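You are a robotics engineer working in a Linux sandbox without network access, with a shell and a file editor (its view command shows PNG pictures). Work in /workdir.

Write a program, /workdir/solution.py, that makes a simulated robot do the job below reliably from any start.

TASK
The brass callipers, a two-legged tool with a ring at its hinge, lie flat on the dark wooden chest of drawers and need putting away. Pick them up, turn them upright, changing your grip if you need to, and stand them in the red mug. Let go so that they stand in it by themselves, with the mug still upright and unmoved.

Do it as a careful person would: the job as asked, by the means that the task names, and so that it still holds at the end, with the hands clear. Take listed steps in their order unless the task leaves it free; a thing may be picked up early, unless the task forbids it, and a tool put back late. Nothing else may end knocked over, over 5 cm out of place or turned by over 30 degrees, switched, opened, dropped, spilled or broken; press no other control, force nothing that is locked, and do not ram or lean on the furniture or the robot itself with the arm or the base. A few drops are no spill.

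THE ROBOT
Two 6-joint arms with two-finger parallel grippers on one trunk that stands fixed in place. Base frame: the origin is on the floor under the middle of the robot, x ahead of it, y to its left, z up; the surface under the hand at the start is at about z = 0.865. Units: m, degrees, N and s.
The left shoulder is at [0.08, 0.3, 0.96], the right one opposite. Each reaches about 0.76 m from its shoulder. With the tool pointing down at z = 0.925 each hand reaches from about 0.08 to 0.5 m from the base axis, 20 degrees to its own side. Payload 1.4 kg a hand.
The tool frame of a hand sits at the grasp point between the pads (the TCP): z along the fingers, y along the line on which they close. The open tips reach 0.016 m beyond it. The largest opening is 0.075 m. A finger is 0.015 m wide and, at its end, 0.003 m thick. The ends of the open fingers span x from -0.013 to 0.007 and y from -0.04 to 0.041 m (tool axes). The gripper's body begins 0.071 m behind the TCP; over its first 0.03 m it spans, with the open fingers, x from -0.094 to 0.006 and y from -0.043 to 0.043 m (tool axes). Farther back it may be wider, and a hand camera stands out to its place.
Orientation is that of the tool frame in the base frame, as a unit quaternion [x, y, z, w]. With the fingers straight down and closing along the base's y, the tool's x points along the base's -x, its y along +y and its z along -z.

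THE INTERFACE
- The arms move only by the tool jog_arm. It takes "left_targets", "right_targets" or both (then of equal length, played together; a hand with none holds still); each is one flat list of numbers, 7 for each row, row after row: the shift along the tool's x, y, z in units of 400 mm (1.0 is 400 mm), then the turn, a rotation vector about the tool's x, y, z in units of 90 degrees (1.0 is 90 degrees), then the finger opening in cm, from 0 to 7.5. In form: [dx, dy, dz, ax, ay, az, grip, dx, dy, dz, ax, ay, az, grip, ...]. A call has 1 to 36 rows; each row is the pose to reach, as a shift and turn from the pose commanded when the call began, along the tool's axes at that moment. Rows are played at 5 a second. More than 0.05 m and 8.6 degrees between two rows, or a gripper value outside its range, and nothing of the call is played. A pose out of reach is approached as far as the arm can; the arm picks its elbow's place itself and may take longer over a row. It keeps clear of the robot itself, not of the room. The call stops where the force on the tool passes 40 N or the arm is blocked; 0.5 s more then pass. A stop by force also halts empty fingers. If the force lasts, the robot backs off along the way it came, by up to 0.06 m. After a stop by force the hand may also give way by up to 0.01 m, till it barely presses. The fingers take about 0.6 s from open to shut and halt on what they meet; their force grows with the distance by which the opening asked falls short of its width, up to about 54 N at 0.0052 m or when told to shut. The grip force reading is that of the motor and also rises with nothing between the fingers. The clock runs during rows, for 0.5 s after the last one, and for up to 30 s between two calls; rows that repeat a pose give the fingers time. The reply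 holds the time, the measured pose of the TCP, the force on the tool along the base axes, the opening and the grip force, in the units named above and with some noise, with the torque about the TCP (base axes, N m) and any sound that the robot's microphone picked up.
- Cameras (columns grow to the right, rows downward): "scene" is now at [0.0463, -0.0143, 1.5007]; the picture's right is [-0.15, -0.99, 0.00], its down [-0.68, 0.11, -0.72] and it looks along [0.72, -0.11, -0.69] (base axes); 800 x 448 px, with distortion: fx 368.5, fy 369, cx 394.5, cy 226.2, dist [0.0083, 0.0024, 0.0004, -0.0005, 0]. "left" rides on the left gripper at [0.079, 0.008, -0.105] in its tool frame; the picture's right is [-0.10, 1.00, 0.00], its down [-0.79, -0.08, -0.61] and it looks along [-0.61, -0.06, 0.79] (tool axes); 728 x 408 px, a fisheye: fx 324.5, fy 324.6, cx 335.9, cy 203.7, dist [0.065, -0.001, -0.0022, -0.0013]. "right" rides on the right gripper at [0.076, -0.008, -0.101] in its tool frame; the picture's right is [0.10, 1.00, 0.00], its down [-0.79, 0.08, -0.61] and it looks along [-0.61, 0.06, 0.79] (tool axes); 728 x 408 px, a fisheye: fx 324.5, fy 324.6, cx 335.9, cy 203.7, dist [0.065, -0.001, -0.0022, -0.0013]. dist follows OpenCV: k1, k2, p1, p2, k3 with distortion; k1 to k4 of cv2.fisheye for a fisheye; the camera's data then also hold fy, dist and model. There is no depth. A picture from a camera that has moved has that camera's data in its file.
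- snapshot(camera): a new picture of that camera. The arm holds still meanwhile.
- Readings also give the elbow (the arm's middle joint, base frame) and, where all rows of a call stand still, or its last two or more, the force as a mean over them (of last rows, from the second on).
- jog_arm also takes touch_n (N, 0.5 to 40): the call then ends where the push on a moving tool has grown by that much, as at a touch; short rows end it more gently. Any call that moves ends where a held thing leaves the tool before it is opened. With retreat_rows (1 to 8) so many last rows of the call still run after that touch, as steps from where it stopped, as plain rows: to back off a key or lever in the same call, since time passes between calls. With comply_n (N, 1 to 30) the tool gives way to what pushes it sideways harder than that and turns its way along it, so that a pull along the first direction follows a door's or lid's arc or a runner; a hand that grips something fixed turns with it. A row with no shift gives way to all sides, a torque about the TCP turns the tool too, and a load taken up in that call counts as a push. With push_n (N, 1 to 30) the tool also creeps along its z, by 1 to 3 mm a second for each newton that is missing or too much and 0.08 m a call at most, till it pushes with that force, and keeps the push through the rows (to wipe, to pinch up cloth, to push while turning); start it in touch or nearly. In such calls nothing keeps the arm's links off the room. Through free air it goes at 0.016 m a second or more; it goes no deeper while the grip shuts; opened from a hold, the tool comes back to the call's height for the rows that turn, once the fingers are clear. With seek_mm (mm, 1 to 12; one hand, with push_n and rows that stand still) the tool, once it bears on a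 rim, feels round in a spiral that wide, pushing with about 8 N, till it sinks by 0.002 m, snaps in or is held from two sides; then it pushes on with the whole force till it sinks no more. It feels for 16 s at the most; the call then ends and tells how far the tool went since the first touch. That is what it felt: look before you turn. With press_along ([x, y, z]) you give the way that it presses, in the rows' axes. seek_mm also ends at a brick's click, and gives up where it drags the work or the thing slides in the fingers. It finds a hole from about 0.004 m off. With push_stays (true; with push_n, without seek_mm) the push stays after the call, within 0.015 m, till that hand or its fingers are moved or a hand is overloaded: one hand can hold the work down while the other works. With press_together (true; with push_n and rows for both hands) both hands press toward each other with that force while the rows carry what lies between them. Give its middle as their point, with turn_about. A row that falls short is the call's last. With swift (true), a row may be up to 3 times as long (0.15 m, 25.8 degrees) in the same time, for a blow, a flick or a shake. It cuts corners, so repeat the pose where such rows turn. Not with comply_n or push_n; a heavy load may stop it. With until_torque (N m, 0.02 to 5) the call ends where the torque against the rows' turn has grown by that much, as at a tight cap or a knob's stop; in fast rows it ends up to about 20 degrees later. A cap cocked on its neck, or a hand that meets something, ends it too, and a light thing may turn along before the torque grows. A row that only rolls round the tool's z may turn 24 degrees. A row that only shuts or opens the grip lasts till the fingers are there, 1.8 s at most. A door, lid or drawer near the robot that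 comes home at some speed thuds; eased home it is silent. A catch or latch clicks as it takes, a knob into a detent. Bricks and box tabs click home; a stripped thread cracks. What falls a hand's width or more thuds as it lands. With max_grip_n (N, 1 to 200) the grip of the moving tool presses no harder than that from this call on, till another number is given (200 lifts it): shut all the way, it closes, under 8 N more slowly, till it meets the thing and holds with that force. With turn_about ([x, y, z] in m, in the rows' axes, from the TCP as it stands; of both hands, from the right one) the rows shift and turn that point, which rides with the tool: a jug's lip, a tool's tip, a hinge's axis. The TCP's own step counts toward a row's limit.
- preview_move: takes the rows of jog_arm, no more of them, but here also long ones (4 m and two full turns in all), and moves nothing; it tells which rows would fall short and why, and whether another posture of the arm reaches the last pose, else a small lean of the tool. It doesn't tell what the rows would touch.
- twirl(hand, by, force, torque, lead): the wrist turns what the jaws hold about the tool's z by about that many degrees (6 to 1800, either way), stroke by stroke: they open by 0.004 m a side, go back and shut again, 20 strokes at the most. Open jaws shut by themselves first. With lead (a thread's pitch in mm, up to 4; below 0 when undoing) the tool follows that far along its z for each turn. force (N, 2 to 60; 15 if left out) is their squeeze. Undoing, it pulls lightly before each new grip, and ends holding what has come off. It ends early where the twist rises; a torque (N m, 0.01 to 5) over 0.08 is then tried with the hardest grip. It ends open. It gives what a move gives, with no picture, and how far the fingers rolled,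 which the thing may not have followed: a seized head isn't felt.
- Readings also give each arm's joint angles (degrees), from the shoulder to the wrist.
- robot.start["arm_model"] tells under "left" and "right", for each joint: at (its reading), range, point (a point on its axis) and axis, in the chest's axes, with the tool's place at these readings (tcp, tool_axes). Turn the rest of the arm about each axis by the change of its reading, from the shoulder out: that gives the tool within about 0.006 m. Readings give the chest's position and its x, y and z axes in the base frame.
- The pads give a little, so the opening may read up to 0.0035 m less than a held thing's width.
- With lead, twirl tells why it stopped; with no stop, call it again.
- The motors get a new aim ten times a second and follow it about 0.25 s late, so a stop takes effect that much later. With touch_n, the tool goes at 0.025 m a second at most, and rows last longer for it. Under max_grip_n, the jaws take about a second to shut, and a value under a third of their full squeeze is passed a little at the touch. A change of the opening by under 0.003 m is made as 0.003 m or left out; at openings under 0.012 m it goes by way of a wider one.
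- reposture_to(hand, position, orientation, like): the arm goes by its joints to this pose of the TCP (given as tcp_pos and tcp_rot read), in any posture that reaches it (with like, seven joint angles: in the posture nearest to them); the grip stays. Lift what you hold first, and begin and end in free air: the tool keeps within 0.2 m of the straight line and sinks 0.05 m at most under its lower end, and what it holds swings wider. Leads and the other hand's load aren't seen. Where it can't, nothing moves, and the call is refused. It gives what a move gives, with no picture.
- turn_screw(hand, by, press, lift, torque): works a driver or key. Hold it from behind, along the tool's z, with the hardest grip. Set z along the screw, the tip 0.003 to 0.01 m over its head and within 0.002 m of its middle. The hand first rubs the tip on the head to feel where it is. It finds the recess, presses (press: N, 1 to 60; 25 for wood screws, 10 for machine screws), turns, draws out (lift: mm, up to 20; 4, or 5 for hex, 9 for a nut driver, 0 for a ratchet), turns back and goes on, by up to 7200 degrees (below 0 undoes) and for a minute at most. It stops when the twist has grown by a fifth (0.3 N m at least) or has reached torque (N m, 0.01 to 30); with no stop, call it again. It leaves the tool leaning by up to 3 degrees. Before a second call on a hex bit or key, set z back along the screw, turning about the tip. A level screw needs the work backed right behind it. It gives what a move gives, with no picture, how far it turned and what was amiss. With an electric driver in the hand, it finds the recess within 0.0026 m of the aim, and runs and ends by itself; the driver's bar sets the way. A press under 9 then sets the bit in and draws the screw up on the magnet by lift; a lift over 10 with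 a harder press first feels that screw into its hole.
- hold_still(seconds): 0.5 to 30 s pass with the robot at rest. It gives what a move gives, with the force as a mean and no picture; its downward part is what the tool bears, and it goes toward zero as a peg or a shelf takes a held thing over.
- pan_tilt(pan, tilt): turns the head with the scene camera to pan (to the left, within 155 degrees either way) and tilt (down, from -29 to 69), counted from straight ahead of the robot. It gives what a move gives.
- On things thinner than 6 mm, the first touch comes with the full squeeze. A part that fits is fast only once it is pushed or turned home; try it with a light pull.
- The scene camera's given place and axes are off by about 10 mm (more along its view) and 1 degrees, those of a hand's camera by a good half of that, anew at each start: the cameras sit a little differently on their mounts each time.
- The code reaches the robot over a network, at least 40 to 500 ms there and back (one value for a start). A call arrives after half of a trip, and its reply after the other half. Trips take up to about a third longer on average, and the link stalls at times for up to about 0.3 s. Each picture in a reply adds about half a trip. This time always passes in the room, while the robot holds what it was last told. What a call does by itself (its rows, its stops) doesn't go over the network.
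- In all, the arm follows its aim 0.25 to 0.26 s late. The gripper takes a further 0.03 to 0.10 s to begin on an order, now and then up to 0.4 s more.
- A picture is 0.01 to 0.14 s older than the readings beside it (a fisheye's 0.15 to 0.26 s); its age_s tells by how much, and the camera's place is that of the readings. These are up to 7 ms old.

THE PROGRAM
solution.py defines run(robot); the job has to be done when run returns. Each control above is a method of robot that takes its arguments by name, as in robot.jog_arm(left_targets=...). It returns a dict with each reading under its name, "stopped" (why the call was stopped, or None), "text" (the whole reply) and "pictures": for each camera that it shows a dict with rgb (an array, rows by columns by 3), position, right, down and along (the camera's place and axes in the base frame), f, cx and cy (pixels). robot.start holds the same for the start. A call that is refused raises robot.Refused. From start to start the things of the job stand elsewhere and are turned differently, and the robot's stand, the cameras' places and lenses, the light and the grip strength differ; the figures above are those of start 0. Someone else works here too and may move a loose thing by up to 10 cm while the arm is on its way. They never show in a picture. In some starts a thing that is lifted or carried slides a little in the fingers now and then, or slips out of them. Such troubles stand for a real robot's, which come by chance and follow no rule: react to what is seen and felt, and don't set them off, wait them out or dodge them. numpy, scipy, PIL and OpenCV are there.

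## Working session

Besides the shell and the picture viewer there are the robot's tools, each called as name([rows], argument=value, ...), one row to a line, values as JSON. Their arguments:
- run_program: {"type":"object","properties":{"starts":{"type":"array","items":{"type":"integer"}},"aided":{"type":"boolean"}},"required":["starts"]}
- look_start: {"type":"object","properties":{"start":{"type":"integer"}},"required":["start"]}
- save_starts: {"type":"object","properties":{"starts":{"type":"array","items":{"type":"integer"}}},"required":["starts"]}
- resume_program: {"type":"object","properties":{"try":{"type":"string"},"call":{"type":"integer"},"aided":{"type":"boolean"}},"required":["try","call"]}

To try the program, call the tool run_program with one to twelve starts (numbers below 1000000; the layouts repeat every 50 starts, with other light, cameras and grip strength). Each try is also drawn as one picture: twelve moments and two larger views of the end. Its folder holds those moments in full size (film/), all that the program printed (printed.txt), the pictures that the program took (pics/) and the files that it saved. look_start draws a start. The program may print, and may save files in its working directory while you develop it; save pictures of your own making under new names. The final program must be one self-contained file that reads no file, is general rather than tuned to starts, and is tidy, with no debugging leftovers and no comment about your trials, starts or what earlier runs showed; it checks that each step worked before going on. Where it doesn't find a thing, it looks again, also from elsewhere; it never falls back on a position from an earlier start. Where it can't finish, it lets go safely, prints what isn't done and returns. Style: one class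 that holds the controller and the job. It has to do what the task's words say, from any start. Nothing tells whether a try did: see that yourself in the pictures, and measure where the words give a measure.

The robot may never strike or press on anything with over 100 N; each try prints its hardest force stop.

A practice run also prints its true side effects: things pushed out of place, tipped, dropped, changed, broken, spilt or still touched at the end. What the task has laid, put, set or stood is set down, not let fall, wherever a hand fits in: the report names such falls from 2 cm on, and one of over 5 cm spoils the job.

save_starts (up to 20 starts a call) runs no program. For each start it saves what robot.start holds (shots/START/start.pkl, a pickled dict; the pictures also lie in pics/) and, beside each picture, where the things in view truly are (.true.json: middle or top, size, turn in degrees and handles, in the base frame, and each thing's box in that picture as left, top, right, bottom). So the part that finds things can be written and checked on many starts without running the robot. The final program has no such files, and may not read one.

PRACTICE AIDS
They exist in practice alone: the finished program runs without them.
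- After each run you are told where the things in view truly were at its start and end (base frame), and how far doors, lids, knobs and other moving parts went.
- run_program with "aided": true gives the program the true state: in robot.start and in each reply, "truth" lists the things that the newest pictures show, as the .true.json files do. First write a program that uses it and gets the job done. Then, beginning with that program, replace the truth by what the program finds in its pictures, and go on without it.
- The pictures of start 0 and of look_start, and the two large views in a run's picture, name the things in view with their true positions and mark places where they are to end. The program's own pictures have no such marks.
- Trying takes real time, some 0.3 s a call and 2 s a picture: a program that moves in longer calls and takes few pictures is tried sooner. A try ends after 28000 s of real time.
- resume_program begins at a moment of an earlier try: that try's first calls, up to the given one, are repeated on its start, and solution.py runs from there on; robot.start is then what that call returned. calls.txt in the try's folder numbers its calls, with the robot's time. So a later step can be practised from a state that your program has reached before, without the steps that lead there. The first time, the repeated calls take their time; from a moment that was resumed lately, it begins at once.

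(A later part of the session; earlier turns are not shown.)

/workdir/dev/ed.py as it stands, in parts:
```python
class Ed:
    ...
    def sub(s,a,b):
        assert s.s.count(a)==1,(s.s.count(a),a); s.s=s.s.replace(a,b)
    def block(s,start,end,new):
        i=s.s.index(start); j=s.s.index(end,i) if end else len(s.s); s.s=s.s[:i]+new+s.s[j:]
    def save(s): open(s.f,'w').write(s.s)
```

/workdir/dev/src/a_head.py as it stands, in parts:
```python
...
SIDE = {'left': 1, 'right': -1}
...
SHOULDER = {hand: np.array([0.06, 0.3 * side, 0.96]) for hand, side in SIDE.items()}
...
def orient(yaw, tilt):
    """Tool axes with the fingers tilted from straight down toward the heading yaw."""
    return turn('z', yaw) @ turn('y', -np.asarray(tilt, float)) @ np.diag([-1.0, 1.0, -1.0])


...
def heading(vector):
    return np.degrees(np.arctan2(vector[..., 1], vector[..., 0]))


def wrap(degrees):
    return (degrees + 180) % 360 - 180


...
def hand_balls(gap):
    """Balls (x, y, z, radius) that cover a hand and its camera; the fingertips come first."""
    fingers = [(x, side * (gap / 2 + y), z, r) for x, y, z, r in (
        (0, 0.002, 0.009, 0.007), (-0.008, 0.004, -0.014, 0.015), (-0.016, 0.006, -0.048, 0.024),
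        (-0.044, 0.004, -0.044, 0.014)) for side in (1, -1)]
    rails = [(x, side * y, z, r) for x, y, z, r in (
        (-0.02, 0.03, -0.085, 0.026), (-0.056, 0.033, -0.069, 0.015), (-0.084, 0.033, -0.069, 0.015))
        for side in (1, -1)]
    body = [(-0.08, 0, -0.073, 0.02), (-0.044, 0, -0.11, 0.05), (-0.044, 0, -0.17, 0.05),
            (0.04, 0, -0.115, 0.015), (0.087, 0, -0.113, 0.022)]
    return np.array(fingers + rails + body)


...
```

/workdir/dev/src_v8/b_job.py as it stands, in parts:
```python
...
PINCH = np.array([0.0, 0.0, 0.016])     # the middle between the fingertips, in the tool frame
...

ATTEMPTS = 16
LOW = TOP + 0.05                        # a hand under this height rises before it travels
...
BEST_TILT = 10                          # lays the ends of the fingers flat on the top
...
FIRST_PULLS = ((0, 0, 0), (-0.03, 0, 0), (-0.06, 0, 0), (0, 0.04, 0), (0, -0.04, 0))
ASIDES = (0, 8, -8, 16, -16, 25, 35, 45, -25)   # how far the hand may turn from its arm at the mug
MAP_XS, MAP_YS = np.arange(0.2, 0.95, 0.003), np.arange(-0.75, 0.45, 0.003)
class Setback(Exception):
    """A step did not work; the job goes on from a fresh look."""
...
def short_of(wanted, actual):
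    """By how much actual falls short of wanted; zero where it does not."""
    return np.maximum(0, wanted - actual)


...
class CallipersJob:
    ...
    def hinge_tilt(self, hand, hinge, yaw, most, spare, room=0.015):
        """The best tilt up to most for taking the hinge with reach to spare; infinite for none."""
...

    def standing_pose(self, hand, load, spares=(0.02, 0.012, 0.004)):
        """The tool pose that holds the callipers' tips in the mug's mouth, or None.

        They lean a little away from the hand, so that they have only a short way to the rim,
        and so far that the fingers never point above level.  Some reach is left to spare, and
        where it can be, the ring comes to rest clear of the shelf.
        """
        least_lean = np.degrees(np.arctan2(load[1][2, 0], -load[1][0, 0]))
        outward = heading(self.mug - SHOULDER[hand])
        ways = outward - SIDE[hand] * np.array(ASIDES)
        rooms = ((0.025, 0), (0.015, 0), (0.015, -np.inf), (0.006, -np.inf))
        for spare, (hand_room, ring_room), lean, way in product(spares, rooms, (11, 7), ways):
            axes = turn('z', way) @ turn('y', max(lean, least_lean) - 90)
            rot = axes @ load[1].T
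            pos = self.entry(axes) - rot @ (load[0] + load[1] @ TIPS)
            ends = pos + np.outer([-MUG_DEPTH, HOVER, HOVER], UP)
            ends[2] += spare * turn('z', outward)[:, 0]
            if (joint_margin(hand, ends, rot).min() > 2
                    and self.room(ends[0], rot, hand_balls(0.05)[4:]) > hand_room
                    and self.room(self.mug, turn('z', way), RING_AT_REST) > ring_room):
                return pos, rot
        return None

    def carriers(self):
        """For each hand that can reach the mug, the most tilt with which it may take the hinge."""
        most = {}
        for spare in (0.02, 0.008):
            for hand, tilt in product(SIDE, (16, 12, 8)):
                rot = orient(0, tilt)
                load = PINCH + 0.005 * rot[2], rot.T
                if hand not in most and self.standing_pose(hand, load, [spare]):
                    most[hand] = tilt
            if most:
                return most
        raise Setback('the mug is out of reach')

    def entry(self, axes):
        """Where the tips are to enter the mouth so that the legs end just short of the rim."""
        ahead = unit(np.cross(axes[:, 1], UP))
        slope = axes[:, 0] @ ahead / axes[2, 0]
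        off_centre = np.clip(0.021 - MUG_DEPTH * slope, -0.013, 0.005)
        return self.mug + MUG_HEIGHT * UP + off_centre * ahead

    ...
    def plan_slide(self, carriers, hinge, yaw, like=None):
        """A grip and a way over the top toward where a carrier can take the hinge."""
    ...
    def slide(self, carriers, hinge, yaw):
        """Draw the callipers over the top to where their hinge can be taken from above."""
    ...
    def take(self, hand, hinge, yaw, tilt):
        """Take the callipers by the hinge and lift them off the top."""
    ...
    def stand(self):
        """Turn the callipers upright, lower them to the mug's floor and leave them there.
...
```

```bash
cd /workdir; sed -n 471,930p dev/src/b_job.py; cat dev/src/c_dev.py
```

```text
        costs = (short_of(0.02, free[good]) / 0.015 + short_of(0.01, inside[good]) / 0.03
                 + np.linalg.norm(goals - hinge, axis=1) / 0.2 + abs(yaws - yaw) / 90)
        taking, nearing = np.full((2, len(goals)), np.inf)
        for hand, most in carriers.items():
            out = (goals - SHOULDER[hand]) * [1, 1, 0]
            reach, askew = np.linalg.norm(out, axis=1), abs(wrap(yaws - heading(out)))
            near = reach < 0.55
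            tilts = np.full(len(goals), np.inf)
            tilts[near] = self.hinge_tilt(hand, goals[near], yaws[near], most, spare=0.02)
            taking = np.minimum(taking, short_of(tilts, BEST_TILT) / 5 + (askew / 70) ** 2)
            nearing = np.minimum(nearing, short_of(reach, 0.46) / 0.02 + askew / 15)
        for total in (costs + taking, costs + nearing):
            order = np.argsort(total)[:min(500, np.isfinite(total).sum())]
            yield goals[order], yaws[order], total[order]

    def plan_slide(self, carriers, hinge, yaw, like=None):
        """A grip and a way over the top toward where a carrier can take the hinge."""
        grips = [grip for grip in self.sliding_grips(hinge, yaw)
                 if like is None or (grip.hand, grip.facing) == (like.hand, like.facing)]
        for goals, yaws, costs in self.slide_goals(carriers, hinge, yaw):
            plans = []
            for grip, pull in product(grips, FIRST_PULLS) if len(goals) else []:
                hinges, headings = self.slide_ways(hinge, yaw, goals, yaws, grip, pull)
                total = costs + self.slide_costs(hinges, headings, grip)
                total += self.misgivings(grip) + abs(pull[1]) / 0.04
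                best = total.argmin()
                plans.append((total[best], grip, hinges[best], headings[best]))
            plan = min(plans, key=lambda plan: plan[0], default=(np.inf,))
            if np.isfinite(plan[0]):
                self.log('plan', plan[0], (plan[1].hand, plan[1].spot.place, plan[1].facing, plan[1].tilt), plan[2][[0, 3, -1], :2], plan[3][[0, -1]], 'edge', self.edge)  # DEV
                return plan[1:]
        raise Setback('no way to bring the callipers within reach')

    def sliding_grips(self, hinge, yaw):
        """The grips with which the callipers can be slid from where they lie."""
        for hand, facing, spot in product(SIDE, (0, 180), (*LEG_SPOTS, HINGE)):
            grips = [Grip(hand, spot, facing, tilt) for tilt in range(6, spot.steepest + 1, 4)]
            yield from [grip for grip in grips if self.grip_fits(hinge, yaw, grip, 0.006)][:3:2]

    def misgivings(self, grip):
        """A cost for each time that a grip like this one has failed."""
        return sum(0.7 + 0.7 * (grip.spot is other.spot) for other in self.failed_grips
                   if (other.hand, other.facing) == (grip.hand, grip.facing))

    @staticmethod
    def slide_ways(hinge, yaw, goals, yaws, grip, pull):
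        """Poses of the callipers on ways that begin with a straight pull, back or aside."""
        back = turn('z', yaw + grip.facing) @ pull
        part = np.r_[np.zeros(3), np.linspace(0, 1, 13)]
        pulled = np.r_[0, 1 / 3, 2 / 3, np.ones(13)][:, None]
        hinges = hinge + pulled * back + part[:, None] * (goals - hinge - back)[:, None]
        return hinges, yaw + part * (yaws - yaw)[:, None]

    def slide_costs(self, hinges, yaws, grip):
        """What speaks against each way of sliding; infinite for one that cannot be gone."""
        pos, rot = grip_pose(hinges, yaws, grip)
        balls = hand_balls(grip.spot.opening)
        axes = turn('z', yaws)
        fingertips = carry(balls[:2, :3], pos, rot)
        points = np.concatenate([carry(CALLIPERS_BALLS[:, :3], hinges, axes), fingertips], -2)
        free = self.on_map(self.clutter, points) - np.r_[CALLIPERS_BALLS[:, 3], balls[:2, 3]]
        hand_room, own_room = self.room(pos, rot, balls), self.room(hinges, axes, CALLIPERS_BALLS)
        room = np.minimum(hand_room, own_room)
        crowding = short_of(np.minimum(free[:, :1], 0.016), free).max((1, 2))
        nearness = short_of(np.minimum(room[:, :1], 0.03), room).max(1)
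        overhang = short_of(self.edge + 0.015, fingertips[..., 0]).max((1, 2))
        balance = (hinges + axes @ BALANCE)[..., 0] - self.edge
        margin = joint_margin(grip.hand, pos, rot).min(1)
        possible = ((margin > 3) & (crowding < 0.018) & (overhang < 0.03)
                    & (hand_room.min(1) > 0.005)
                    & (own_room.min(1) > np.minimum(own_room[:, 0] - 0.003, 0.005))
                    & (balance.min(1) >= np.minimum(balance[:, 0], 0.04)))
        cost = (crowding / 0.008 + nearness / 0.012 + overhang / 0.015 + grip.tilt / 30
                + short_of(0.025, room[:, 0]) / 0.01 + 0.3 * (grip.hand == 'left')
                + short_of(7, margin) / 5 + self.on_map(self.pale, points).mean((1, 2)))
        return np.where(possible, cost, np.inf)

    # --------------------------------------------------------------------------------- handling

    def station(self, grip, middle, way):
        """A pose from which the hand's camera shows all that lies round a place, best facing so."""
        outward = heading(middle - SHOULDER[grip.hand])
        balls = hand_balls(grip.spot.opening)
        stations = []
        for part, height, tilt in product((0, 0.3, 0.6, 1), (0.16, 0.19, 0.22), range(4, 47, 6)):
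            facing = way + part * wrap(outward - way)
            rot = orient(facing, tilt)
            back = 0.125 + height * np.tan(np.radians(tilt + 4))
            pos = middle - back * turn('z', facing)[:, 0] + height * UP - rot @ HAND_EYE
            if joint_margin(grip.hand, pos, rot) > 5:
                flaws = 0.01 * part + 0.05 * height + 0.0002 * abs(tilt - BEST_TILT)
                stations.append((min(self.berth, self.room(pos, rot, balls)) - flaws, (pos, rot)))
        if not stations:
            raise Setback('no place from which the hand can look at the callipers')
        return max(stations, key=lambda station: station[0])[1]

    def approach(self, grip, hinge, yaw):
        """Bring the open hand to where its camera shows all of the callipers, and look.

        Gives their place and axes, and how far that is from where the head saw them.
        """
        hand, middle = grip.hand, hinge + turn('z', yaw) @ BALANCE
        self.opening[hand] = grip.spot.opening
        station = self.station(grip, middle, yaw + grip.facing)
        expected = hinge
        for _ in range(2):
            self.travel(hand, station)
            self.settle(hand, 0.006, 1)
            if self.mug_has_moved(*self.look('scene')):
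                raise Setback('the mug has been moved')
            place, axes = self.inspect(hand, hinge, yaw)
            offset = (place + axes @ BALANCE - middle) * [1, 1, 0]
            self.log('agree', offset, wrap(heading(axes[:, 0]) - yaw))  # DEV
            if abs(wrap(heading(axes[:, 0]) - yaw)) > 10:
                break
            if np.linalg.norm((place - expected)[:2]) < 0.016:
                self.shift_scene(offset)
                return place, axes, offset
            self.park(hand)
            again = self.find_lying(*self.look('scene'))
            if again is None or np.linalg.norm(again[0] - hinge) > 0.005:
                break
            expected = place
        raise Setback('the callipers have been moved')

    def touch_down(self, hand, first, highest=0.0):
        """Go down by first, then in short steps till the tool rests lightly on something.

        Above the height highest, only a clear push counts as resting.
        """
        self.shift(hand, -first * UP, step=0.008)
        for _ in range(15):
            height = self.pose(hand)[0][2]
            self.shift(hand, -0.004 * UP, rest=1)
            lag = self.lag(hand)[2]
            if height - self.pose(hand)[0][2] < 0.0012 and (height < highest or lag > 0.008):
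                self.shift(hand, max(0.004, lag - 0.005) * UP)
                return
        raise Setback('nothing was met on the way down')

    def come_down(self, grip, place, axes):
        """Set the open fingers on the top astride the spot; gives the callipers' pose there."""
        hand = grip.hand
        shown, height = (0.05, 0.017) if grip.spot is HINGE else (LEG_LENGTH, 0.022)
        local_pos, local_rot = grip_pose(-grip.spot.place, 0, grip, height)
        for _ in range(3):
            level = turn('z', heading(axes[:, 0]))
            spot = place + level @ grip.spot.place
            askew = rotation(np.clip(rotation_vector(axes @ level.T), -3, 3)) @ level
            if joint_margin(hand, spot + askew @ local_pos, askew @ local_rot) > 2:
                level = askew
            self.travel(hand, (spot + level @ local_pos, level @ local_rot))
            self.settle(hand)
            place, axes = self.follow(hand, spot - axes @ grip.spot.place, axes, shown)
            pos = self.pose(hand)[0]
            miss = place + axes @ grip.spot.place + level @ local_pos - pos
            self.shift(hand, miss * [1, 1, 0], exact=False)
            contact = pos[2] - height + max(miss[2], 0)
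            self.log('contact expected', contact)  # DEV
            self.touch_down(hand, self.aim[hand][0][2] - contact - 0.004)
            if grip.spot is not HINGE:
                return place, axes
            pos, rot = self.pose(hand)
            place[2] = (pos + rot @ PINCH)[2] + 0.005
            place, axes = self.follow(hand, place, axes, shown)
            miss = (place - 0.005 * axes[:, 2] - pos) @ rot - PINCH
            self.log('miss', miss)  # DEV
            if abs(miss[0]) < 0.004 and abs(miss[1]) < 0.006:
                return place, axes
            self.rise(hand, 0.02)
        raise Setback('the fingers did not come to the hinge')

    def close_on(self, grip, force):
        self.set_opening(grip.hand, 0, max_grip_n=force)
        if not grip.spot.widths[0] < self.gap(grip.hand) < grip.spot.widths[1]:
            raise Setback('the fingers did not close on the callipers')

    def let_go(self, hand, opening):
        """Open on the top without pressing on it, and rise clear of the callipers."""
        self.shift(hand, 0.7 * self.lag(hand))
        self.set_opening(hand, opening)
        self.rise(hand, 0.03)

    def slide(self, carriers, hinge, yaw):
        """Draw the callipers over the top to where their hinge can be taken from above."""
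        grip, hinges, yaws = self.plan_slide(carriers, hinge, yaw)
        self.failed_grips.append(grip)
        place, axes, offset = self.approach(grip, hinge, yaw)
        hinges = hinges + offset
        if np.linalg.norm(offset) > 0.007:
            grip, hinges, yaws = self.plan_slide(carriers, hinge + offset, yaw, grip)
            self.opening[grip.hand] = grip.spot.opening
        self.come_down(grip, place, axes)
        try:
            self.close_on(grip, 30)
            pos, rot = grip_pose(hinges, yaws, grip)
            start, tool = self.aim[grip.hand]
            fade = np.linspace(1, 0, len(pos))[:, None]
            pos += (start - pos[0]) * np.c_[fade, fade, np.ones_like(fade)]
            self.move(grip.hand, list(zip(pos, rot @ rot[0].T @ tool))[1:], step=0.015, swing=5)
            self.steer(grip.hand, np.r_[pos[-1, :2], self.pose(grip.hand)[0][2]])
            self.check_hold(grip.hand)
        finally:
            self.let_go(grip.hand, grip.spot.opening - 0.006)
        self.failed_grips.clear()

    def take(self, hand, hinge, yaw, tilt):
        """Take the callipers by the hinge and lift them off the top."""
        grip = Grip(hand, HINGE, 0, tilt)
        place, axes, _ = self.approach(grip, hinge, yaw)
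        most = self.carriers().get(hand, 0)
        tilt = self.hinge_tilt(hand, place, heading(axes[:, 0]), most, spare=0, room=0.005)
        if not np.isfinite(tilt):
            raise Setback('the hinge is out of reach')
        place, axes = self.come_down(grip._replace(tilt=tilt), place, axes)
        self.hold = Hold(hand, self.pose(hand), as_load(self.pose(hand), place, axes))
        self.close_on(grip, 200)
        self.rise(hand, 0.05)

    def lay_back(self):
        """End a carry that went wrong: what is still held goes back to where it was taken."""
        hand, (pos, rot), load = self.hold
        if self.gap(hand) > EMPTY and self.pose(hand)[0][2] > pos[2] + 0.01:
            self.park(OTHER[hand])
            self.draw_out(hand, load)
            self.travel(hand, (pos + 0.03 * UP, rot), load, exact=False)
            if np.linalg.norm(self.pose(hand)[0] - pos) > 0.055:
                raise Setback('the callipers could not be brought back')
            self.touch_down(hand, 0.02, pos[2] + 0.004)
        self.let_go(hand, HINGE.opening)
        self.hold = None

    def draw_out(self, hand, load):
        """Lift the held callipers well above the rim if they hang in the mug or near it."""
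        pos, rot = self.pose(hand)
        tips = pos + rot @ (load[0] + load[1] @ TIPS) - self.mug - MUG_HEIGHT * UP
        hanging = (rot @ load[1])[2, 0] > 0.7
        if hanging and np.linalg.norm(tips[:2]) < 0.15 and tips[2] < HOVER - 0.01:
            self.shift(hand, (HOVER - tips[2]) * UP, step=0.01, exact=False)

    def check_hold(self, hand):
        if self.gap(hand) < EMPTY:
            raise Setback('the callipers slipped out of the fingers')

    def check_load(self, hand, load):
        """The same load, unless the hand's own camera shows that it has slipped."""
        self.check_hold(hand)
        view, maps = self.look(hand)
        pos, rot = self.pose(hand)
        hinge, axes = pos + rot @ load[0], rot @ load[1]
        place, found, share = find_gripped(view, maps['brass'], hinge, axes)
        self.log('gripped', (place - hinge) @ rot, rotation_vector(rot.T @ found @ load[1].T), share)  # DEV
        self.keep('fit', (hand, view['pos'], view['rot'], place, found, None))  # DEV
        slipped = (np.linalg.norm(place - hinge) > 0.007
                   or found[:, 0] @ axes[:, 0] < np.cos(np.radians(7)))
        return as_load((pos, rot), place, found) if slipped and share > 0.22 else load

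    def watch_posts(self, hand):
        """Two lists of poses from which the free hand sees the mug from different sides."""
        rim = self.mug + MUG_HEIGHT * UP
        balls = hand_balls(0.075)
        pos, rot = self.aim[OTHER[hand]]
        forearm = np.linspace(pos + rot @ WRIST, self.readings[OTHER[hand] + '_elbow'], 8)
        other = np.vstack([carry_balls(balls, pos, rot), np.c_[forearm, np.full(8, 0.05)]])
        other = np.vstack([other - [0, 0, down, 0] for down in (0, 0.07, 0.14)])
        behind = heading(rot[:, 2])
        posts = {}
        for aside, tilt, distance in product(range(40, 121, 5), (33, 22, 42),
                                             (0.33, 0.37, 0.29, 0.42)):
            way = behind - SIDE[hand] * aside
            rot = orient(way, tilt)
            pos = rim - distance * orient(way, tilt + 27)[:, 2] - rot @ HAND_EYE
            centres = carry(balls[:, :3], pos, rot)[:, None]
            apart = np.linalg.norm(centres - other[:, :3], axis=-1) - other[:, 3] - balls[:, 3:]
            if (abs(way) < 85 and joint_margin(hand, pos, rot) > 8 and apart.min() > 0.055
                    and self.room(pos, rot, balls) > 0.04):
                posts.setdefault((aside, tilt), (pos, rot))
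        if not posts:
            raise Setback('no place from which the free hand can watch')
        first = min(posts)[0]
        self.log('posts', [sorted(posts, key=lambda key: abs(key[0] - aside))[:3] for aside in (first + 45, first)])  # DEV
        return [[posts[key] for key in sorted(posts, key=lambda key: abs(key[0] - aside))[:4]]
                for aside in (first + 45, first)]

    def watch(self, hand, posts, tips, axes):
        """Sight the tips from the first of these posts that serves, and keep that one first."""
        for _ in posts:
            self.travel(hand, posts[0], exact=False)
            sighting = self.sight_tips(hand, tips, axes)
            if sighting:
                return sighting
            posts.append(posts.pop(0))
        return None

    def sight_tips(self, camera, tips, axes):
        """Where a camera shows the tips against the mug, with rows that weigh that; or None."""
        sight = self.look_at_mug(camera)
        if sight is None:
            return None
        view, maps = sight
        place, found, share = find_held(view, maps['brass'], tips, axes)
        self.log('held', camera, place - tips, rotation_vector(found @ axes.T), share)  # DEV
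        self.keep('fit', (camera, view['pos'], view['rot'], place - found @ TIPS, found, self.mug))  # DEV
        if share < 0.4:
            return None
        ray = unit(place - view['pos'])
        across = unit(np.cross(ray, found[:, 0]))
        if camera == 'scene':
            return place, np.array([across / 0.004])
        blur = np.interp(share, (0.4, 0.65), (3, 1))
        height_blur = np.interp(abs(ray @ axes[:, 1]), (0.8, 0.92), (0.003, 0.01))
        return place, np.array([across / 0.001, np.cross(ray, across) / height_blur]) / blur

    def turn_upright(self, hand, load):
        """Raise the hinge till the legs hang down, still over the free place where they lay."""
        pos, rot = self.aim[hand]
        axes = turn('z', heading(rot @ load[1][:, 0])) @ turn('y', BEST_TILT - 90)
        pose = np.r_[pos[:2], TOP + 0.19], axes @ load[1].T
        if joint_margin(hand, *pose) > 4 and self.room(pose[0], axes, CALLIPERS_BALLS) > 0.03:
            self.travel(hand, pose, load)

    def hover(self, hand, load):
        """Hold the callipers upright over the mug; gives the other hand's places to watch from."""
        pose = self.standing_pose(hand, load)
        if pose is None:
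            raise Setback('the mug is out of reach')
        self.park(OTHER[hand])
        self.travel(hand, (pose[0] + HOVER * UP, pose[1]), load)
        self.opening[OTHER[hand]] = 0.075
        return self.watch_posts(OTHER[hand])

    def line_up(self, hand, load):
        """Bring the tips close over the mug's mouth; gives the tool's place with them in it."""
        sides, mug = self.hover(hand, load), self.mug
        error = np.zeros(3)
        for _ in range(8):
            felt = self.check_load(hand, load)
            pos, rot = self.pose(hand)
            axes = rot @ load[1]
            tips = pos + rot @ load[0] + axes @ TIPS
            sightings = [self.sight_tips('scene', tips + error, axes)]
            if felt is not load or np.linalg.norm(self.mug - mug) > 0.015:
                self.draw_out(hand, load)
                load, sides, mug = felt, self.hover(hand, felt), self.mug
                continue
            sightings += [self.watch(OTHER[hand], posts, tips + error, axes) for posts in sides]
            sides.reverse()
            sightings = [sighting for sighting in sightings if sighting]
            if len(sightings) < 2:
                break
            error = blend([(tips, np.eye(3) / 0.014), *sightings]) - tips
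            miss = tips + error - self.entry(axes)
            self.log('aim', miss @ turn('z', heading(axes[:, 1]) - 90), 'error', error, 'lean', axes[:, 0])  # DEV
            self.keep('aim', (tips + error - self.mug, axes))  # DEV
            if np.linalg.norm(miss[:2]) < 0.005 and miss[2] < 0.05:
                return pos - miss, load
            self.steer(hand, pos - miss + (0.036 + self.lag(hand)[2]) * UP, 0.0012)
        raise Setback('the tips could not be brought over the mug')

    def lower(self, hand, mouth, depth, stride):
        """Lower the tips to a depth under the mouth; tells whether they got there freely."""
        for _ in range(10):
            height = self.pose(hand)[0][2]
            left = height - mouth[2] + depth
            if left < 0.004:
                return True
            self.steer(hand, np.r_[mouth[:2], height - min(stride, left)], 0.002)
            self.check_hold(hand)
            if self.lag(hand)[2] > HELD_UP:
                break
        return False

    def sees_legs_inside(self, hand, axes):
        """Whether the free hand's camera shows that both legs have gone into the mouth."""
        for post in self.watch_posts(hand)[1][:2]:
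            self.travel(hand, post, exact=False)
            sight = self.look_at_mug(hand)
            if sight and legs_in_mouth(*sight, self.mug, axes):
                return True
            self.log('TROUBLE legs not seen inside')  # DEV
        return False

    def release(self, hand):
        """Open and draw the hand back from the standing callipers."""
        self.set_opening(hand, 0.05, max_grip_n=200)
        self.hold = None
        back = unit(self.aim[hand][1][:, 2] * [1, 1, 0])
        self.shift(hand, 0.015 * UP - 0.08 * back, step=0.015, exact=False)

    def stand(self):
        """Turn the callipers upright, lower them to the mug's floor and leave them there.

        A tip that lands on the rim holds the tool up or turns the callipers in the fingers.
        """
        hand = self.hold.hand
        load = self.check_load(hand, self.hold.load)
        self.turn_upright(hand, load)
        for _ in range(3):
            mouth, load = self.line_up(hand, self.check_load(hand, load))
            if (self.lower(hand, mouth, 0.03, 0.012) and self.check_load(hand, load) is load
                    and self.sees_legs_inside(OTHER[hand], self.pose(hand)[1] @ load[1])
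                    and self.lower(hand, mouth, MUG_DEPTH - 0.016, 0.026)):
                self.touch_down(hand, 0.004, mouth[2] - MUG_DEPTH + 0.01)
                self.log('floor', self.pose(hand)[0][2] - mouth[2] + MUG_DEPTH)  # DEV
                self.release(hand)
                return
            self.log('TROUBLE not in')  # DEV
            self.draw_out(hand, load)
        raise Setback('the callipers did not go into the mug')

    def attempt(self):
        """Look, then do the next thing that is needed; tells whether the job is done."""
        if self.hold:
            self.lay_back()
        lying = self.survey()
        if lying is None:
            return True
        hinge, yaw = lying
        carriers = self.carriers()
        tilt, hand = min((float(self.hinge_tilt(hand, hinge, yaw, most, spare=0.005)), hand)
                         for hand, most in carriers.items())
        if np.isfinite(tilt):
            self.take(hand, hinge, yaw, tilt)
            self.stand()
        else:
            self.slide(carriers, hinge, yaw)
        return False

    def wind_up(self):
        """Put down what is still held and take both hands away."""
        with suppress(Setback, self.robot.Refused):
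            if self.hold:
                self.lay_back()
        with suppress(Setback, self.robot.Refused):
            if self.hold:
                self.let_go(self.hold.hand, HINGE.opening)
            for hand in SIDE:
                self.park(hand)

    def run(self):
        for _ in range(ATTEMPTS):
            try:
                if self.attempt():
                    print('The callipers stand in the mug.')
                    return
            except (Setback, self.robot.Refused) as setback:
                print('Setback:', setback)
                self.log('SETBACK', setback)  # DEV
        self.wind_up()
        print('Not done: the callipers were not seen standing in the mug.')


def run(robot):
    CallipersJob(robot).run()


# ======== development harness
import pickle, traceback, time
_LOG = open('log.txt', 'w'); _KEEP = []
def _fmt(x):
    if isinstance(x, np.ndarray):
        return str(np.round(x * 1000, 1).tolist()) + 'mm' if abs(x).max() < 0.1 else str(np.round(x, 4 if abs(x).max() < 1.6 else 1).tolist())
    if isinstance(x, (float, np.floating)): return '%.3f' % x
    if isinstance(x, (list, tuple)): return '(' + ', '.join(_fmt(y) for y in x) + ')'
    return str(x)
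def _log(*a): _LOG.write(' '.join(_fmt(x) for x in a) + '\n'); _LOG.flush()
CallipersJob.log = staticmethod(_log)
CallipersJob.keep = staticmethod(lambda tag, data: _KEEP.append((tag, data)))
class _Proxy:
    def __init__(s, robot): s.r = robot; s.start = robot.start; s.n = 0; s.last = robot.start; s.Refused = robot.Refused; s.job = None
    def __getattr__(s, name):
        def call(**kw):
            r = getattr(s.r, name)(**kw); s.n += 1
            if name == 'snapshot':
                _KEEP.append(('snap', dict(n=s.n, camera=kw['camera'], picture=r['pictures'][kw['camera']], truth=r.get('truth'), state={k: v for k, v in s.last.items() if k not in ('pictures', 'text', 'truth')})))
                t = {x['name']: x for x in r.get('truth') or []}; c = t.get('brass map callipers'); m = t.get('red mug')
                _log('#%d snap' % s.n, kw['camera'], c and '%s y%d t%d' % (c['centre'], c['yaw'], c['tilt']), m and str(m['top'][:2]))
            else:
                s.last = r
                if name != 'jog_arm': _log('#%d' % s.n, name, kw)
            return r
        return call
_move = CallipersJob.move
def _logged_move(self, hand, path, *a, **kw):
    try: _move(self, hand, path, *a, **kw)
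    finally:
        r = self.readings; p, R = self.pose(hand); g, G = path[-1]
        extra = [l for l in r['text'].split('\n') if not l.startswith(('time', 'left_', 'right_', 'chest', 'head', 'truth')) and 'joints allow' not in l]
        _log('#%d' % self.robot.n, 't%.0f' % r['time'], hand[0], 'at %d %d %.1f' % tuple(p * 1000), 'lag %.0f %.0f %.0f' % tuple((p - g) * 1000), 'r%.1f' % np.linalg.norm(rotation_vector(R @ G.T)), 'g%.1f' % (1000 * self.gap(hand)), str(extra)[:200] if extra else '')
CallipersJob.move = _logged_move
def run(robot):
    t0 = time.process_time()
    try: CallipersJob(_Proxy(robot)).run()
    except Exception: _log(traceback.format_exc()); print(traceback.format_exc()[-600:])
    finally:
        _log('cpu', time.process_time() - t0); pickle.dump(_KEEP, open('keep.pkl', 'wb'))
```

```bash
cd /workdir; ls runs | tail -30; d=$(ls -d runs/024*261*); grep -E '^(SETBACK|plan|agree|lying|mug|edge)' $d/log.txt | cut -c1-220 | head -70
```

```text
021_start24
021_start5
022_start151
022_start155
022_start163
022_start172
023_start113
023_start155
023_start172
023_start205
023_start207
023_start208
023_start210
023_start212
023_start215
023_start222
023_start225
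023_start226
024_start250
024_start252
024_start253
024_start254
024_start256
024_start259
024_start261
024_start264
024_start267
024_start269
024_start273
024_start278
edge 0.408 shelf [0.538, 0.262]
mug 0.970 [0.5544, 0.1576, 0.8651] [94.4, 11.9, -0.0]mm (0.672, 0.989)
lying 0.520 [0.6725, -0.0625, 0.87] -0.291 0.972
plan 7.330 (right, [-75.0, -17.5, 0.0]mm, 0, 30) [[0.6725, -0.0625], [0.6125, -0.0622], [0.5075, 0.0425]] [-0.3, -30.3] edge 0.408
mug 0.980 [0.5542, 0.1576, 0.8651] [99.6, 21.0, -0.0]mm (0.678, 0.982)
agree [-12.7, -11.7, -0.0]mm 1.065
lying 0.520 [0.6725, -0.0625, 0.87] -0.301 0.978
mug 0.970 [0.5542, 0.1576, 0.8651] [0.1031, 0.0296, 0.0] (0.672, 0.982)
agree [-12.8, -10.1, -0.0]mm 0.926
plan 8.014 (right, [-90.0, -20.0, 0.0]mm, 0, 22) [[0.6597, -0.0726], [0.5997, -0.0723], [0.5097, 0.0174]] [-0.3, -30.3] edge 0.395
edge 0.396 shelf [0.526, 0.252]
mug 0.980 [0.5415, 0.1475, 0.8651] [94.2, 23.2, -0.0]mm (0.675, 0.978)
lying 0.570 [0.4992, 0.024, 0.87] -29.903 0.983
plan 2.646 (right, [-75.0, -17.5, 0.0]mm, 0, 14) [[0.4992, 0.024], [0.4992, 0.024], [0.4992, -0.126]] [-29.9, 60.1] edge 0.396
mug 0.610 [0.5387, 0.1492, 0.865] [-23.5, 12.8, -0.0]mm (0.360, 0.483)
agree [12.8, -8.1, -0.0]mm 1.438
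plan 4.204 (right, [-75.0, -17.5, 0.0]mm, 0, 14) [[0.512, 0.0159], [0.512, 0.0159], [0.497, -0.1191]] [-29.9, 70.1] edge 0.409
edge 0.409 shelf [0.539, 0.244]
mug 0.980 [0.5543, 0.1394, 0.8651] [91.4, 22.0, -0.0]mm (0.674, 0.991)
lying 0.540 [0.4983, -0.1325, 0.87] 68.335 0.917
mug 0.980 [0.5544, 0.1394, 0.8651] [97.7, 13.9, -0.0]mm (0.671, 0.992)
agree [-2.0, 16.7, 0.0]mm 2.286
lying 0.540 [0.4982, -0.1326, 0.87] 68.391 0.918
mug 0.980 [0.5544, 0.1395, 0.8651] [94.7, 10.8, 0.0]mm (0.672, 0.991)
agree [-2.1, 16.2, 0.0]mm 2.376
SETBACK the hinge is out of reach
edge 0.406 shelf [0.536, 0.26]
mug 0.980 [0.5521, 0.1557, 0.8651] [89.7, 22.9, -0.0]mm (0.675, 0.984)
lying 0.550 [0.496, -0.1163, 0.87] 68.422 0.917
plan 6.881 (right, [-75.0, -17.5, 0.0]mm, 0, 14) [[0.496, -0.1163], [0.485, -0.1442], [0.511, 0.0187]] [68.4, -31.6] edge 0.406
mug 0.980 [0.5522, 0.1556, 0.8651] [87.3, 14.2, -0.0]mm (0.676, 0.987)
agree [0.1, 0.2, 0.0]mm 2.029
edge 0.406 shelf [0.536, 0.26]
mug 0.970 [0.5522, 0.1559, 0.8651] [92.9, 26.9, -0.0]mm (0.672, 0.984)
lying 0.550 [0.5109, 0.035, 0.87] -29.377 0.978
plan 4.764 (left, [-75.0, -17.5, 0.0]mm, 0, 6) [[0.5109, 0.035], [0.5109, 0.035], [0.4659, 0.035]] [-29.4, -69.4] edge 0.406
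mug 0.450 [0.6051, 0.2435, 0.865] [-6.4, 2.6, 0.0]mm (0.051, 0.207)
agree [-2.7, -18.5, -0.0]mm -3.461
lying 0.550 [0.5102, 0.0353, 0.87] -29.504 0.984
mug 0.450 [0.595, 0.2499, 0.865] [-10.0, 13.5, -0.0]mm (0.106, 0.172)
agree [-3.3, -19.1, -0.0]mm -3.384
plan 6.271 (left, [-90.0, -20.0, 0.0]mm, 0, 6) [[0.5076, 0.0159], [0.5076, 0.0159], [0.5076, 0.0159]] [-29.4, -29.4] edge 0.403
edge 0.403 shelf [0.533, 0.244]
mug 0.960 [0.5488, 0.1369, 0.8651] [96.5, 31.9, -0.0]mm (0.674, 0.989)
lying 0.560 [0.5042, 0.0152, 0.87] -30.554 0.984
plan 2.635 (right, [-75.0, -17.5, 0.0]mm, 0, 14) [[0.5042, 0.0152], [0.5042, 0.0152], [0.4892, -0.1048]] [-30.6, 69.4] edge 0.403
mug 0.720 [0.5462, 0.1378, 0.865] [-0.7, 31.8, -0.0]mm (0.400, 0.457)
agree [1.5, 3.0, -0.0]mm 0.758
edge 0.405 shelf [0.535, 0.244]
mug 0.970 [0.5503, 0.1397, 0.8651] [85.5, 26.5, -0.0]mm (0.674, 0.981)
lying 0.560 [0.4899, -0.1121, 0.87] 67.397 0.930
mug 0.980 [0.5506, 0.1398, 0.8651] [0.1006, 0.0025, 0.0] (0.672, 0.991)
agree [1.7, 15.4, 0.0]mm 2.115
SETBACK the hinge is out of reach
edge 0.406 shelf [0.536, 0.262]
mug 0.960 [0.5521, 0.1551, 0.8651] [81.9, 27.9, -0.0]mm (0.670, 0.986)
lying 0.560 [0.4914, -0.0968, 0.87] 67.418 0.926
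plan 6.737 (right, [-75.0, -17.5, 0.0]mm, 0, 14) [[0.4914, -0.0968], [0.4914, -0.0968], [0.5064, 0.0232]] [67.4, -32.6] edge 0.406
mug 0.960 [0.5522, 0.1552, 0.8651] [85.8, 2.9, 0.0]mm (0.669, 0.988)
agree [-0.1, -0.2, 0.0]mm 1.950
edge 0.406 shelf [0.536, 0.262]
mug 0.960 [0.5519, 0.155, 0.8651] [83.4, 32.0, -0.0]mm (0.676, 0.981)
lying 0.550 [0.5064, 0.037, 0.87] -30.946 0.972
plan 4.787 (right, [-75.0, -17.5, 0.0]mm, 0, 22) [[0.5064, 0.037], [0.5064, 0.037], [0.5064, 0.037]] [-30.9, -30.9] edge 0.406
agree [-0.8, -15.0, -0.0]mm 0.726
plan 6.306 (right, [-90.0, -20.0, 0.0]mm, 0, 14) [[0.5056, 0.022], [0.5056, 0.022], [0.5056, 0.022]] [-30.9, -30.9] edge 0.405
edge 0.406 shelf [0.536, 0.246]
mug 0.950 [0.5512, 0.14, 0.8651] [81.5, 21.0, -0.0]mm (0.668, 0.980)
lying 0.540 [0.503, 0.0192, 0.87] -31.054 0.980
plan 2.764 (right, [-75.0, -17.5, 0.0]mm, 0, 14) [[0.503, 0.0192], [0.503, 0.0192], [0.503, -0.1458]] [-31.1, 58.9] edge 0.406
```

```bash
cd /workdir; cat dev/sim.py; cat dev/ed.py
```

```text
# kinematic dry run of the job's logic on made-up layouts (perfect arm and perception)
import os; os.environ['OMP_NUM_THREADS']=os.environ['OPENBLAS_NUM_THREADS']='1'
import sys,time,pickle,types,io,contextlib
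exec(open('/workdir/dev/src/a_head.py').read()+open('/workdir/dev/src/b_job.py').read())
def elbow(hand,pos,rot):
    wrist=pos+rot@WRIST-SHOULDER[hand]; T=turn('z',heading(wrist)); z=(T.T@rot)[:,2]; pitch=np.arctan2(z[0],z[2])
    out=np.hypot(*wrist[:2])-0.02-0.074*np.sin(pitch); rise=wrist[2]-0.074*np.cos(pitch); u,l=0.264,0.2523
    c=np.clip((out**2+rise**2-u*u-l*l)/(2*u*l),-1,1); sh=np.arctan2(out,rise)-np.arctan2(l*np.sin(np.arccos(c)),u+l*c)
    return SHOULDER[hand]+T@[0.02+u*np.sin(sh),0,u*np.cos(sh)]
class Fake:
    class Refused(Exception): pass
    def __init__(s,w):
        s.w=w; s.p={h:(np.array([0.306,0.3*k,0.885]),orient(0,0)) for h,k in SIDE.items()}; s.gap={h:0.075 for h in SIDE}; s.held=None; s.start=s.read(''); s.worst=1
    def read(s,text):
        r={'stopped':None,'text':text,'head pan, tilt':(0,55)}
        for h in SIDE:
            p,R=s.p[h]; p=p.copy(); p[2]+=max(0,TOP-(p+R@PINCH)[2])
            if s.held and s.held[0]==h:
                t=p+R@(s.held[1]+s.held[2]@TIPS)
                if (R@s.held[2])[2,0]>0.8 and np.linalg.norm(t[:2]-s.w['mug'][:2])<0.03: p[2]+=max(0,TOP+0.007-t[2])
            r[h+'_tcp_pos']=p; r[h+'_tcp_rot']=Rotation.from_matrix(R).as_quat(); r[h+'_finger_gap']=s.gap[h]; r[h+'_elbow']=elbow(h,p,R)
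        return r
    def jog_arm(s,max_grip_n=None,**kw):
        (k,rows),=kw.items(); h=k.split('_')[0]; p0,R0=s.p[h]; text=''
        for row in np.reshape(rows,(-1,7)):
            p,R=p0+R0@row[:3]*0.4,R0@rotation(row[3:6]*90)
            if joint_margin(h,p,R)<-1: text='out of reach'
            s.p[h]=p,R
        r=s.read(text); p=r[h+'_tcp_pos']; w=s.w
        if row[6]==0 and not s.held:
            s.held=(h,(w['hinge']-p)@R,R.T@w['axes']); s.gap[h]=0.021 if np.linalg.norm((p+R@PINCH-w['hinge'])[:2])<0.012 else 0.008
        if s.held and s.held[0]==h:
            w['hinge'],w['axes']=p+R@s.held[1],R@s.held[2]
            if row[6]>0: s.held=None
        if row[6]>0: s.gap[h]=row[6]/100
        return s.read(text)
    def pan_tilt(s,**k): return s.read('')
class Dry(CallipersJob):
    notes=[]
    def log(s,*a):
        if a[0]=='posts': s.posts='%s/%s'%(a[1][1][0],a[1][0][0])
        if a[0]=='plan': s.notes.append('%s %s f%d t%d ->%s yaw %.0f (%.1f)'%(a[2][0][0],(a[2][1][:2]*1000).round().astype(int).tolist(),a[2][2],a[2][3],(a[3][-1]).round(2).tolist(),a[4][1],a[1]))
    def keep(s,*a): pass
    def seen(s,p): w=s.robot.w; return p+np.r_[w['e0']+w['eA']@(p[:2]-[0.52,0]),0]+s.scene_shift
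    def look(s,c): return None,{'white':None}
    def note_mug(s,*a):
        w=s.robot.w; s.mug=s.seen(w['mug']); ways=turn('z',w['handle']+np.array([-10,0,10]))[:,:2,0]
        s.columns=np.array([[*s.mug[:2],MUG_RADIUS,TOP+MUG_HEIGHT]]+[[*(s.mug[:2]+way*o),0.013,TOP+0.087] for way in ways for o in (0.05,0.065)]); return True
    def look_at_mug(s,c): s.note_mug(); return s.look(c)
    def stands_in_mug(s,*a): return s.robot.w['axes'][2,0]>0.8
    def find_lying(s,*a,**k):
        w=s.robot.w; return None if s.stands_in_mug() else (s.seen(np.r_[w['hinge'][:2],LYING_HEIGHT]),heading(w['axes'][:,0]))
    def map_top(s,*a):
        w=s.robot.w; g=plane_grid(MAP_XS,MAP_YS,TOP); s.map_origin=g[0,0]+s.seen(w['hinge'])-w['hinge']; u,v=g[...,0]-w['cx'],g[...,1]-w['cy']
        t=((abs(u+0.08)<0.014)&(v<-0.105)&(v>-0.22))|(np.hypot(u+0.08,v+0.25)<0.05)|(np.hypot(u+0.09,v+0.4)<0.05)|(np.hypot(g[...,0]-w['mug'][0],g[...,1]-w['mug'][1])<0.04)|((u>0.055)&(v>-0.01))|(u>0.26)|(v>0.31)
        own=carry(CALLIPERS_BALLS[:,:3],w['hinge'],w['axes']); t&=(np.linalg.norm(g[...,None,:]-own,axis=-1)-CALLIPERS_BALLS[:,3]).min(-1)>0.018
        s.clutter=ndimage.distance_transform_edt(~t)*0.003; s.pale=0*s.clutter
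    def inspect(s,*a): w=s.robot.w; return w['hinge'].copy(),w['axes']
    follow=inspect
    def check_load(s,hand,load): return load
    def sight_tips(s,camera,tips,axes): w=s.robot.w; return w['hinge']+w['axes']@TIPS+s.mug-w['mug'],np.eye(3)/0.001
    def hover(s,hand,load):
        r=CallipersJob.hover(s,hand,load)
        s.notes.append('%s lean %.0f grip %.0f posts %s'%(hand,np.degrees(np.arcsin((s.pose(hand)[1]@load[1])[2,2])),np.degrees(np.arcsin(load[1][2,0])),s.posts if r else 'NOWATCH')); return r
    def turn_upright(s,hand,load):
        r=s.robot; w=r.w
        if w.get('slips'):
            w['slips']-=1; g=w['g']; h0=w['hinge'].copy(); y0=heading(w['axes'][:,0])
            for _ in range(200):
                yaw=y0+g.normal(0,18); hinge=np.r_[h0[:2],LYING_HEIGHT]+turn('z',y0+g.normal(0,18))[:,0]*g.uniform(0.03,0.14)
                pts=carry(CALLIPERS_BALLS[:,:3],hinge,turn('z',yaw)); hd=w['mug']+turn('z',w['handle'])[:,0]*0.065
                if (np.linalg.norm((pts-w['mug'])[:,:2],axis=1)-CALLIPERS_BALLS[:,3]).min()>0.04 and np.linalg.norm((pts-hd)[:,:2],axis=1).min()>0.015: break
            w['hinge'],w['axes']=hinge,turn('z',yaw); r.held=None; r.gap[hand]=0; s.readings=r.read('')
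            s.notes.append('SLIP(%.2f,%.2f,%.0f)'%(*hinge[:2],yaw)); raise Setback('slip')
        CallipersJob.turn_upright(s,hand,load)
def world(seed,mode):
    g=np.random.default_rng(seed); cx,cy=g.choice([0.523,0.573,0.623]),g.choice([-0.02,-0.07,-0.12])
    while True:
        mug=np.array([cx+g.uniform(-0.175,-0.01),cy+g.uniform(0.076,0.246),TOP]); hinge=np.array([cx+0.0345,cy,LYING_HEIGHT]); yaw=0.; handle=g.uniform(0,360)
        d=turn('z',g.uniform(0,360))[:,0]*g.uniform(0.04,0.1)
        if mode=='cal': hinge+=d; yaw=g.uniform(-20,20)
        if mode=='mug': mug+=d
        if mode=='drop': hinge[:2]=cx+g.uniform(-0.19,0.03),cy+g.uniform(-0.08,0.2); yaw=g.uniform(-180,180)
        pts=carry(CALLIPERS_BALLS[:,:3],hinge,turn('z',yaw)); hd=mug+turn('z',handle)[:,0]*0.065
        if (np.linalg.norm((pts-mug)[:,:2],axis=1)-CALLIPERS_BALLS[:,3]).min()>0.05 and np.linalg.norm((pts-hd)[:,:2],axis=1).min()>0.025 and mug[0]>cx-0.18 and mug[1]<cy+0.26 and pts[:,0].min()>cx-0.23 and not ((abs(pts[:,0]-cx+0.08)<0.025)&(pts[:,1]<cy-0.095)).any(): break
    return dict(cx=cx,cy=cy,mug=mug,hinge=hinge,axes=turn('z',yaw),handle=handle,g=g,slips=2*(mode=='slip'),e0=g.normal(0,0.009,2),eA=g.normal(0,0.06,(2,2)))
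if __name__=='__main__':
  mode=sys.argv[1]
  for seed in eval(sys.argv[2]):
    w=world(seed,mode); d='%d c(%.2f,%.2f) mug(%.2f,%.2f,%.0f) cal(%.2f,%.2f,%.0f)'%(seed,w['cx'],w['cy'],*w['mug'][:2],w['handle'],*w['hinge'][:2],heading(w['axes'][:,0]))
    stands_in_mug=lambda *a: w['axes'][2,0]>0.8; legs_in_mouth=lambda *a: True
    front_edge=lambda v:j.seen(np.array([w['cx']-0.22,0,0]))[0]; shelf_corner=lambda *a:j.seen(np.array([w['cx']-0.09,w['cy']+0.305,0]))[:2]
    j=Dry(Fake(w)); j.notes=['']; o=io.StringIO(); t0=time.time()
    with contextlib.redirect_stdout(o): j.run()
    out=o.getvalue().strip().split('\n'); ok=out[-1].startswith('The callipers stand')
    print('ok  ' if ok and len(out)==1 else 'OK* ' if ok else 'FAIL',d,' | '.join(j.notes),sorted(set(x[9:] for x in out[:-1])) or '','%.0fs'%(time.time()-t0),flush=True)
class Ed:
    def __init__(s,f): s.f='/workdir/dev/src/'+f; s.s=open(s.f).read()
    def sub(s,a,b):
        assert s.s.count(a)==1,(s.s.count(a),a); s.s=s.s.replace(a,b)
    def block(s,start,end,new):
        i=s.s.index(start); j=s.s.index(end,i) if end else len(s.s); s.s=s.s[:i]+new+s.s[j:]
    def save(s): open(s.f,'w').write(s.s)
```

```bash
cd /workdir; cp -r dev/src dev/src_v9; cat > /tmp/e.py <<'EOF'
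import sys; sys.path.insert(0,'/workdir/dev')
from ed import Ed
e=Ed('b_job.py')
e.sub("ATTEMPTS = 16","ATTEMPTS = 24")
e.sub("""ASIDES = (0,""","""SPARES = {0.02: 0, 0.01: 1.5, 0.0: 4}   # reach to spare at the mug, and the cost of having no more
ASIDES = (0,""")
e.sub("def standing_pose(self, hand, load, spares=(0.02, 0.012, 0.004)):","def standing_pose(self, hand, load, spares):")
e.sub("pose = self.standing_pose(hand, load)\n","pose = self.standing_pose(hand, load, SPARES)\n")
e.block("    def carriers(self):","    def entry(self",'''    def carriers(self):
        """For each hand that can reach the mug: its most tilt at the hinge, and its cost."""
        carriers = {}
        for spare, hand, tilt in product(SPARES, SIDE, (16, 12, 8)):
            rot = orient(0, tilt)
            load = PINCH + 0.005 * rot[2], rot.T
            if hand not in carriers and self.standing_pose(hand, load, [spare]):
                carriers[hand] = tilt, SPARES[spare]
        if not carriers:
            raise Setback('the mug is out of reach')
        return carriers

''')
e.block("        taking, nearing = np.full((2, len(goals)), np.inf)","    def plan_slide(",'''        taking, nearing = [], []
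        for hand, (most, cost) in carriers.items():
            out = (goals - SHOULDER[hand]) * [1, 1, 0]
            reach, askew = np.linalg.norm(out, axis=1), abs(wrap(yaws - heading(out)))
            near = reach < 0.55
            tilts = np.full(len(goals), np.inf)
            tilts[near] = self.hinge_tilt(hand, goals[near], yaws[near], most, spare=0.02)
            taking.append(costs + cost + short_of(tilts, BEST_TILT) / 5 + (askew / 70) ** 2)
            nearing.append(costs + cost + short_of(reach, 0.46) / 0.02 + askew / 15)
        for totals in (taking, nearing):
            total, best = np.min(totals, 0), np.unique(np.argsort(totals)[:, :400])
            best = best[np.isfinite(total[best])]
            yield goals[best], yaws[best], total[best]

''')
e.sub("most = self.carriers().get(hand, 0)","most, _ = self.carriers().get(hand, (0, 0))")
e.block("        tilt, hand = min((float(self.hinge_tilt","        return False\n\n    def wind_up",'''        tilts = {hand: float(self.hinge_tilt(hand, hinge, yaw, most, spare=0.005))
                 for hand, (most, _) in carriers.items()}
        hand = min(tilts, key=lambda hand: tilts[hand] / 5 + carriers[hand][1])
        if np.isfinite(tilts[hand]):
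            self.take(hand, hinge, yaw, tilts[hand])
            self.stand()
        else:
            self.slide(carriers, hinge, yaw)
''')
e.save()
e=Ed('a_head.py')
e.sub("""    rails = [(x, side * y, z, r) for x, y, z, r in (
        (-0.02, 0.03, -0.085, 0.026), (-0.056, 0.033, -0.069, 0.015), (-0.084, 0.033, -0.069, 0.015))
        for side in (1, -1)]
""","""    rails = [(x, side * y, z, r) for x, y, z, r in (
        (-0.02, 0.03, -0.085, 0.026), (-0.056, 0.033, -0.069, 0.015),
        (-0.084, 0.033, -0.069, 0.015)) for side in (1, -1)]
""")
e.save()
EOF
python3 /tmp/e.py; dev/build.sh; awk 'length>100 && !/# DEV$/' dev/src/a_head.py dev/src/b_job.py; python3 dev/sim.py base "[54]"
```

```text
1435 solution.py
FAIL 54 c(0.52,-0.02) mug(0.43,0.07,208) cal(0.56,-0.02,0)  ['no way to bring the callipers within reach'] 43s
```

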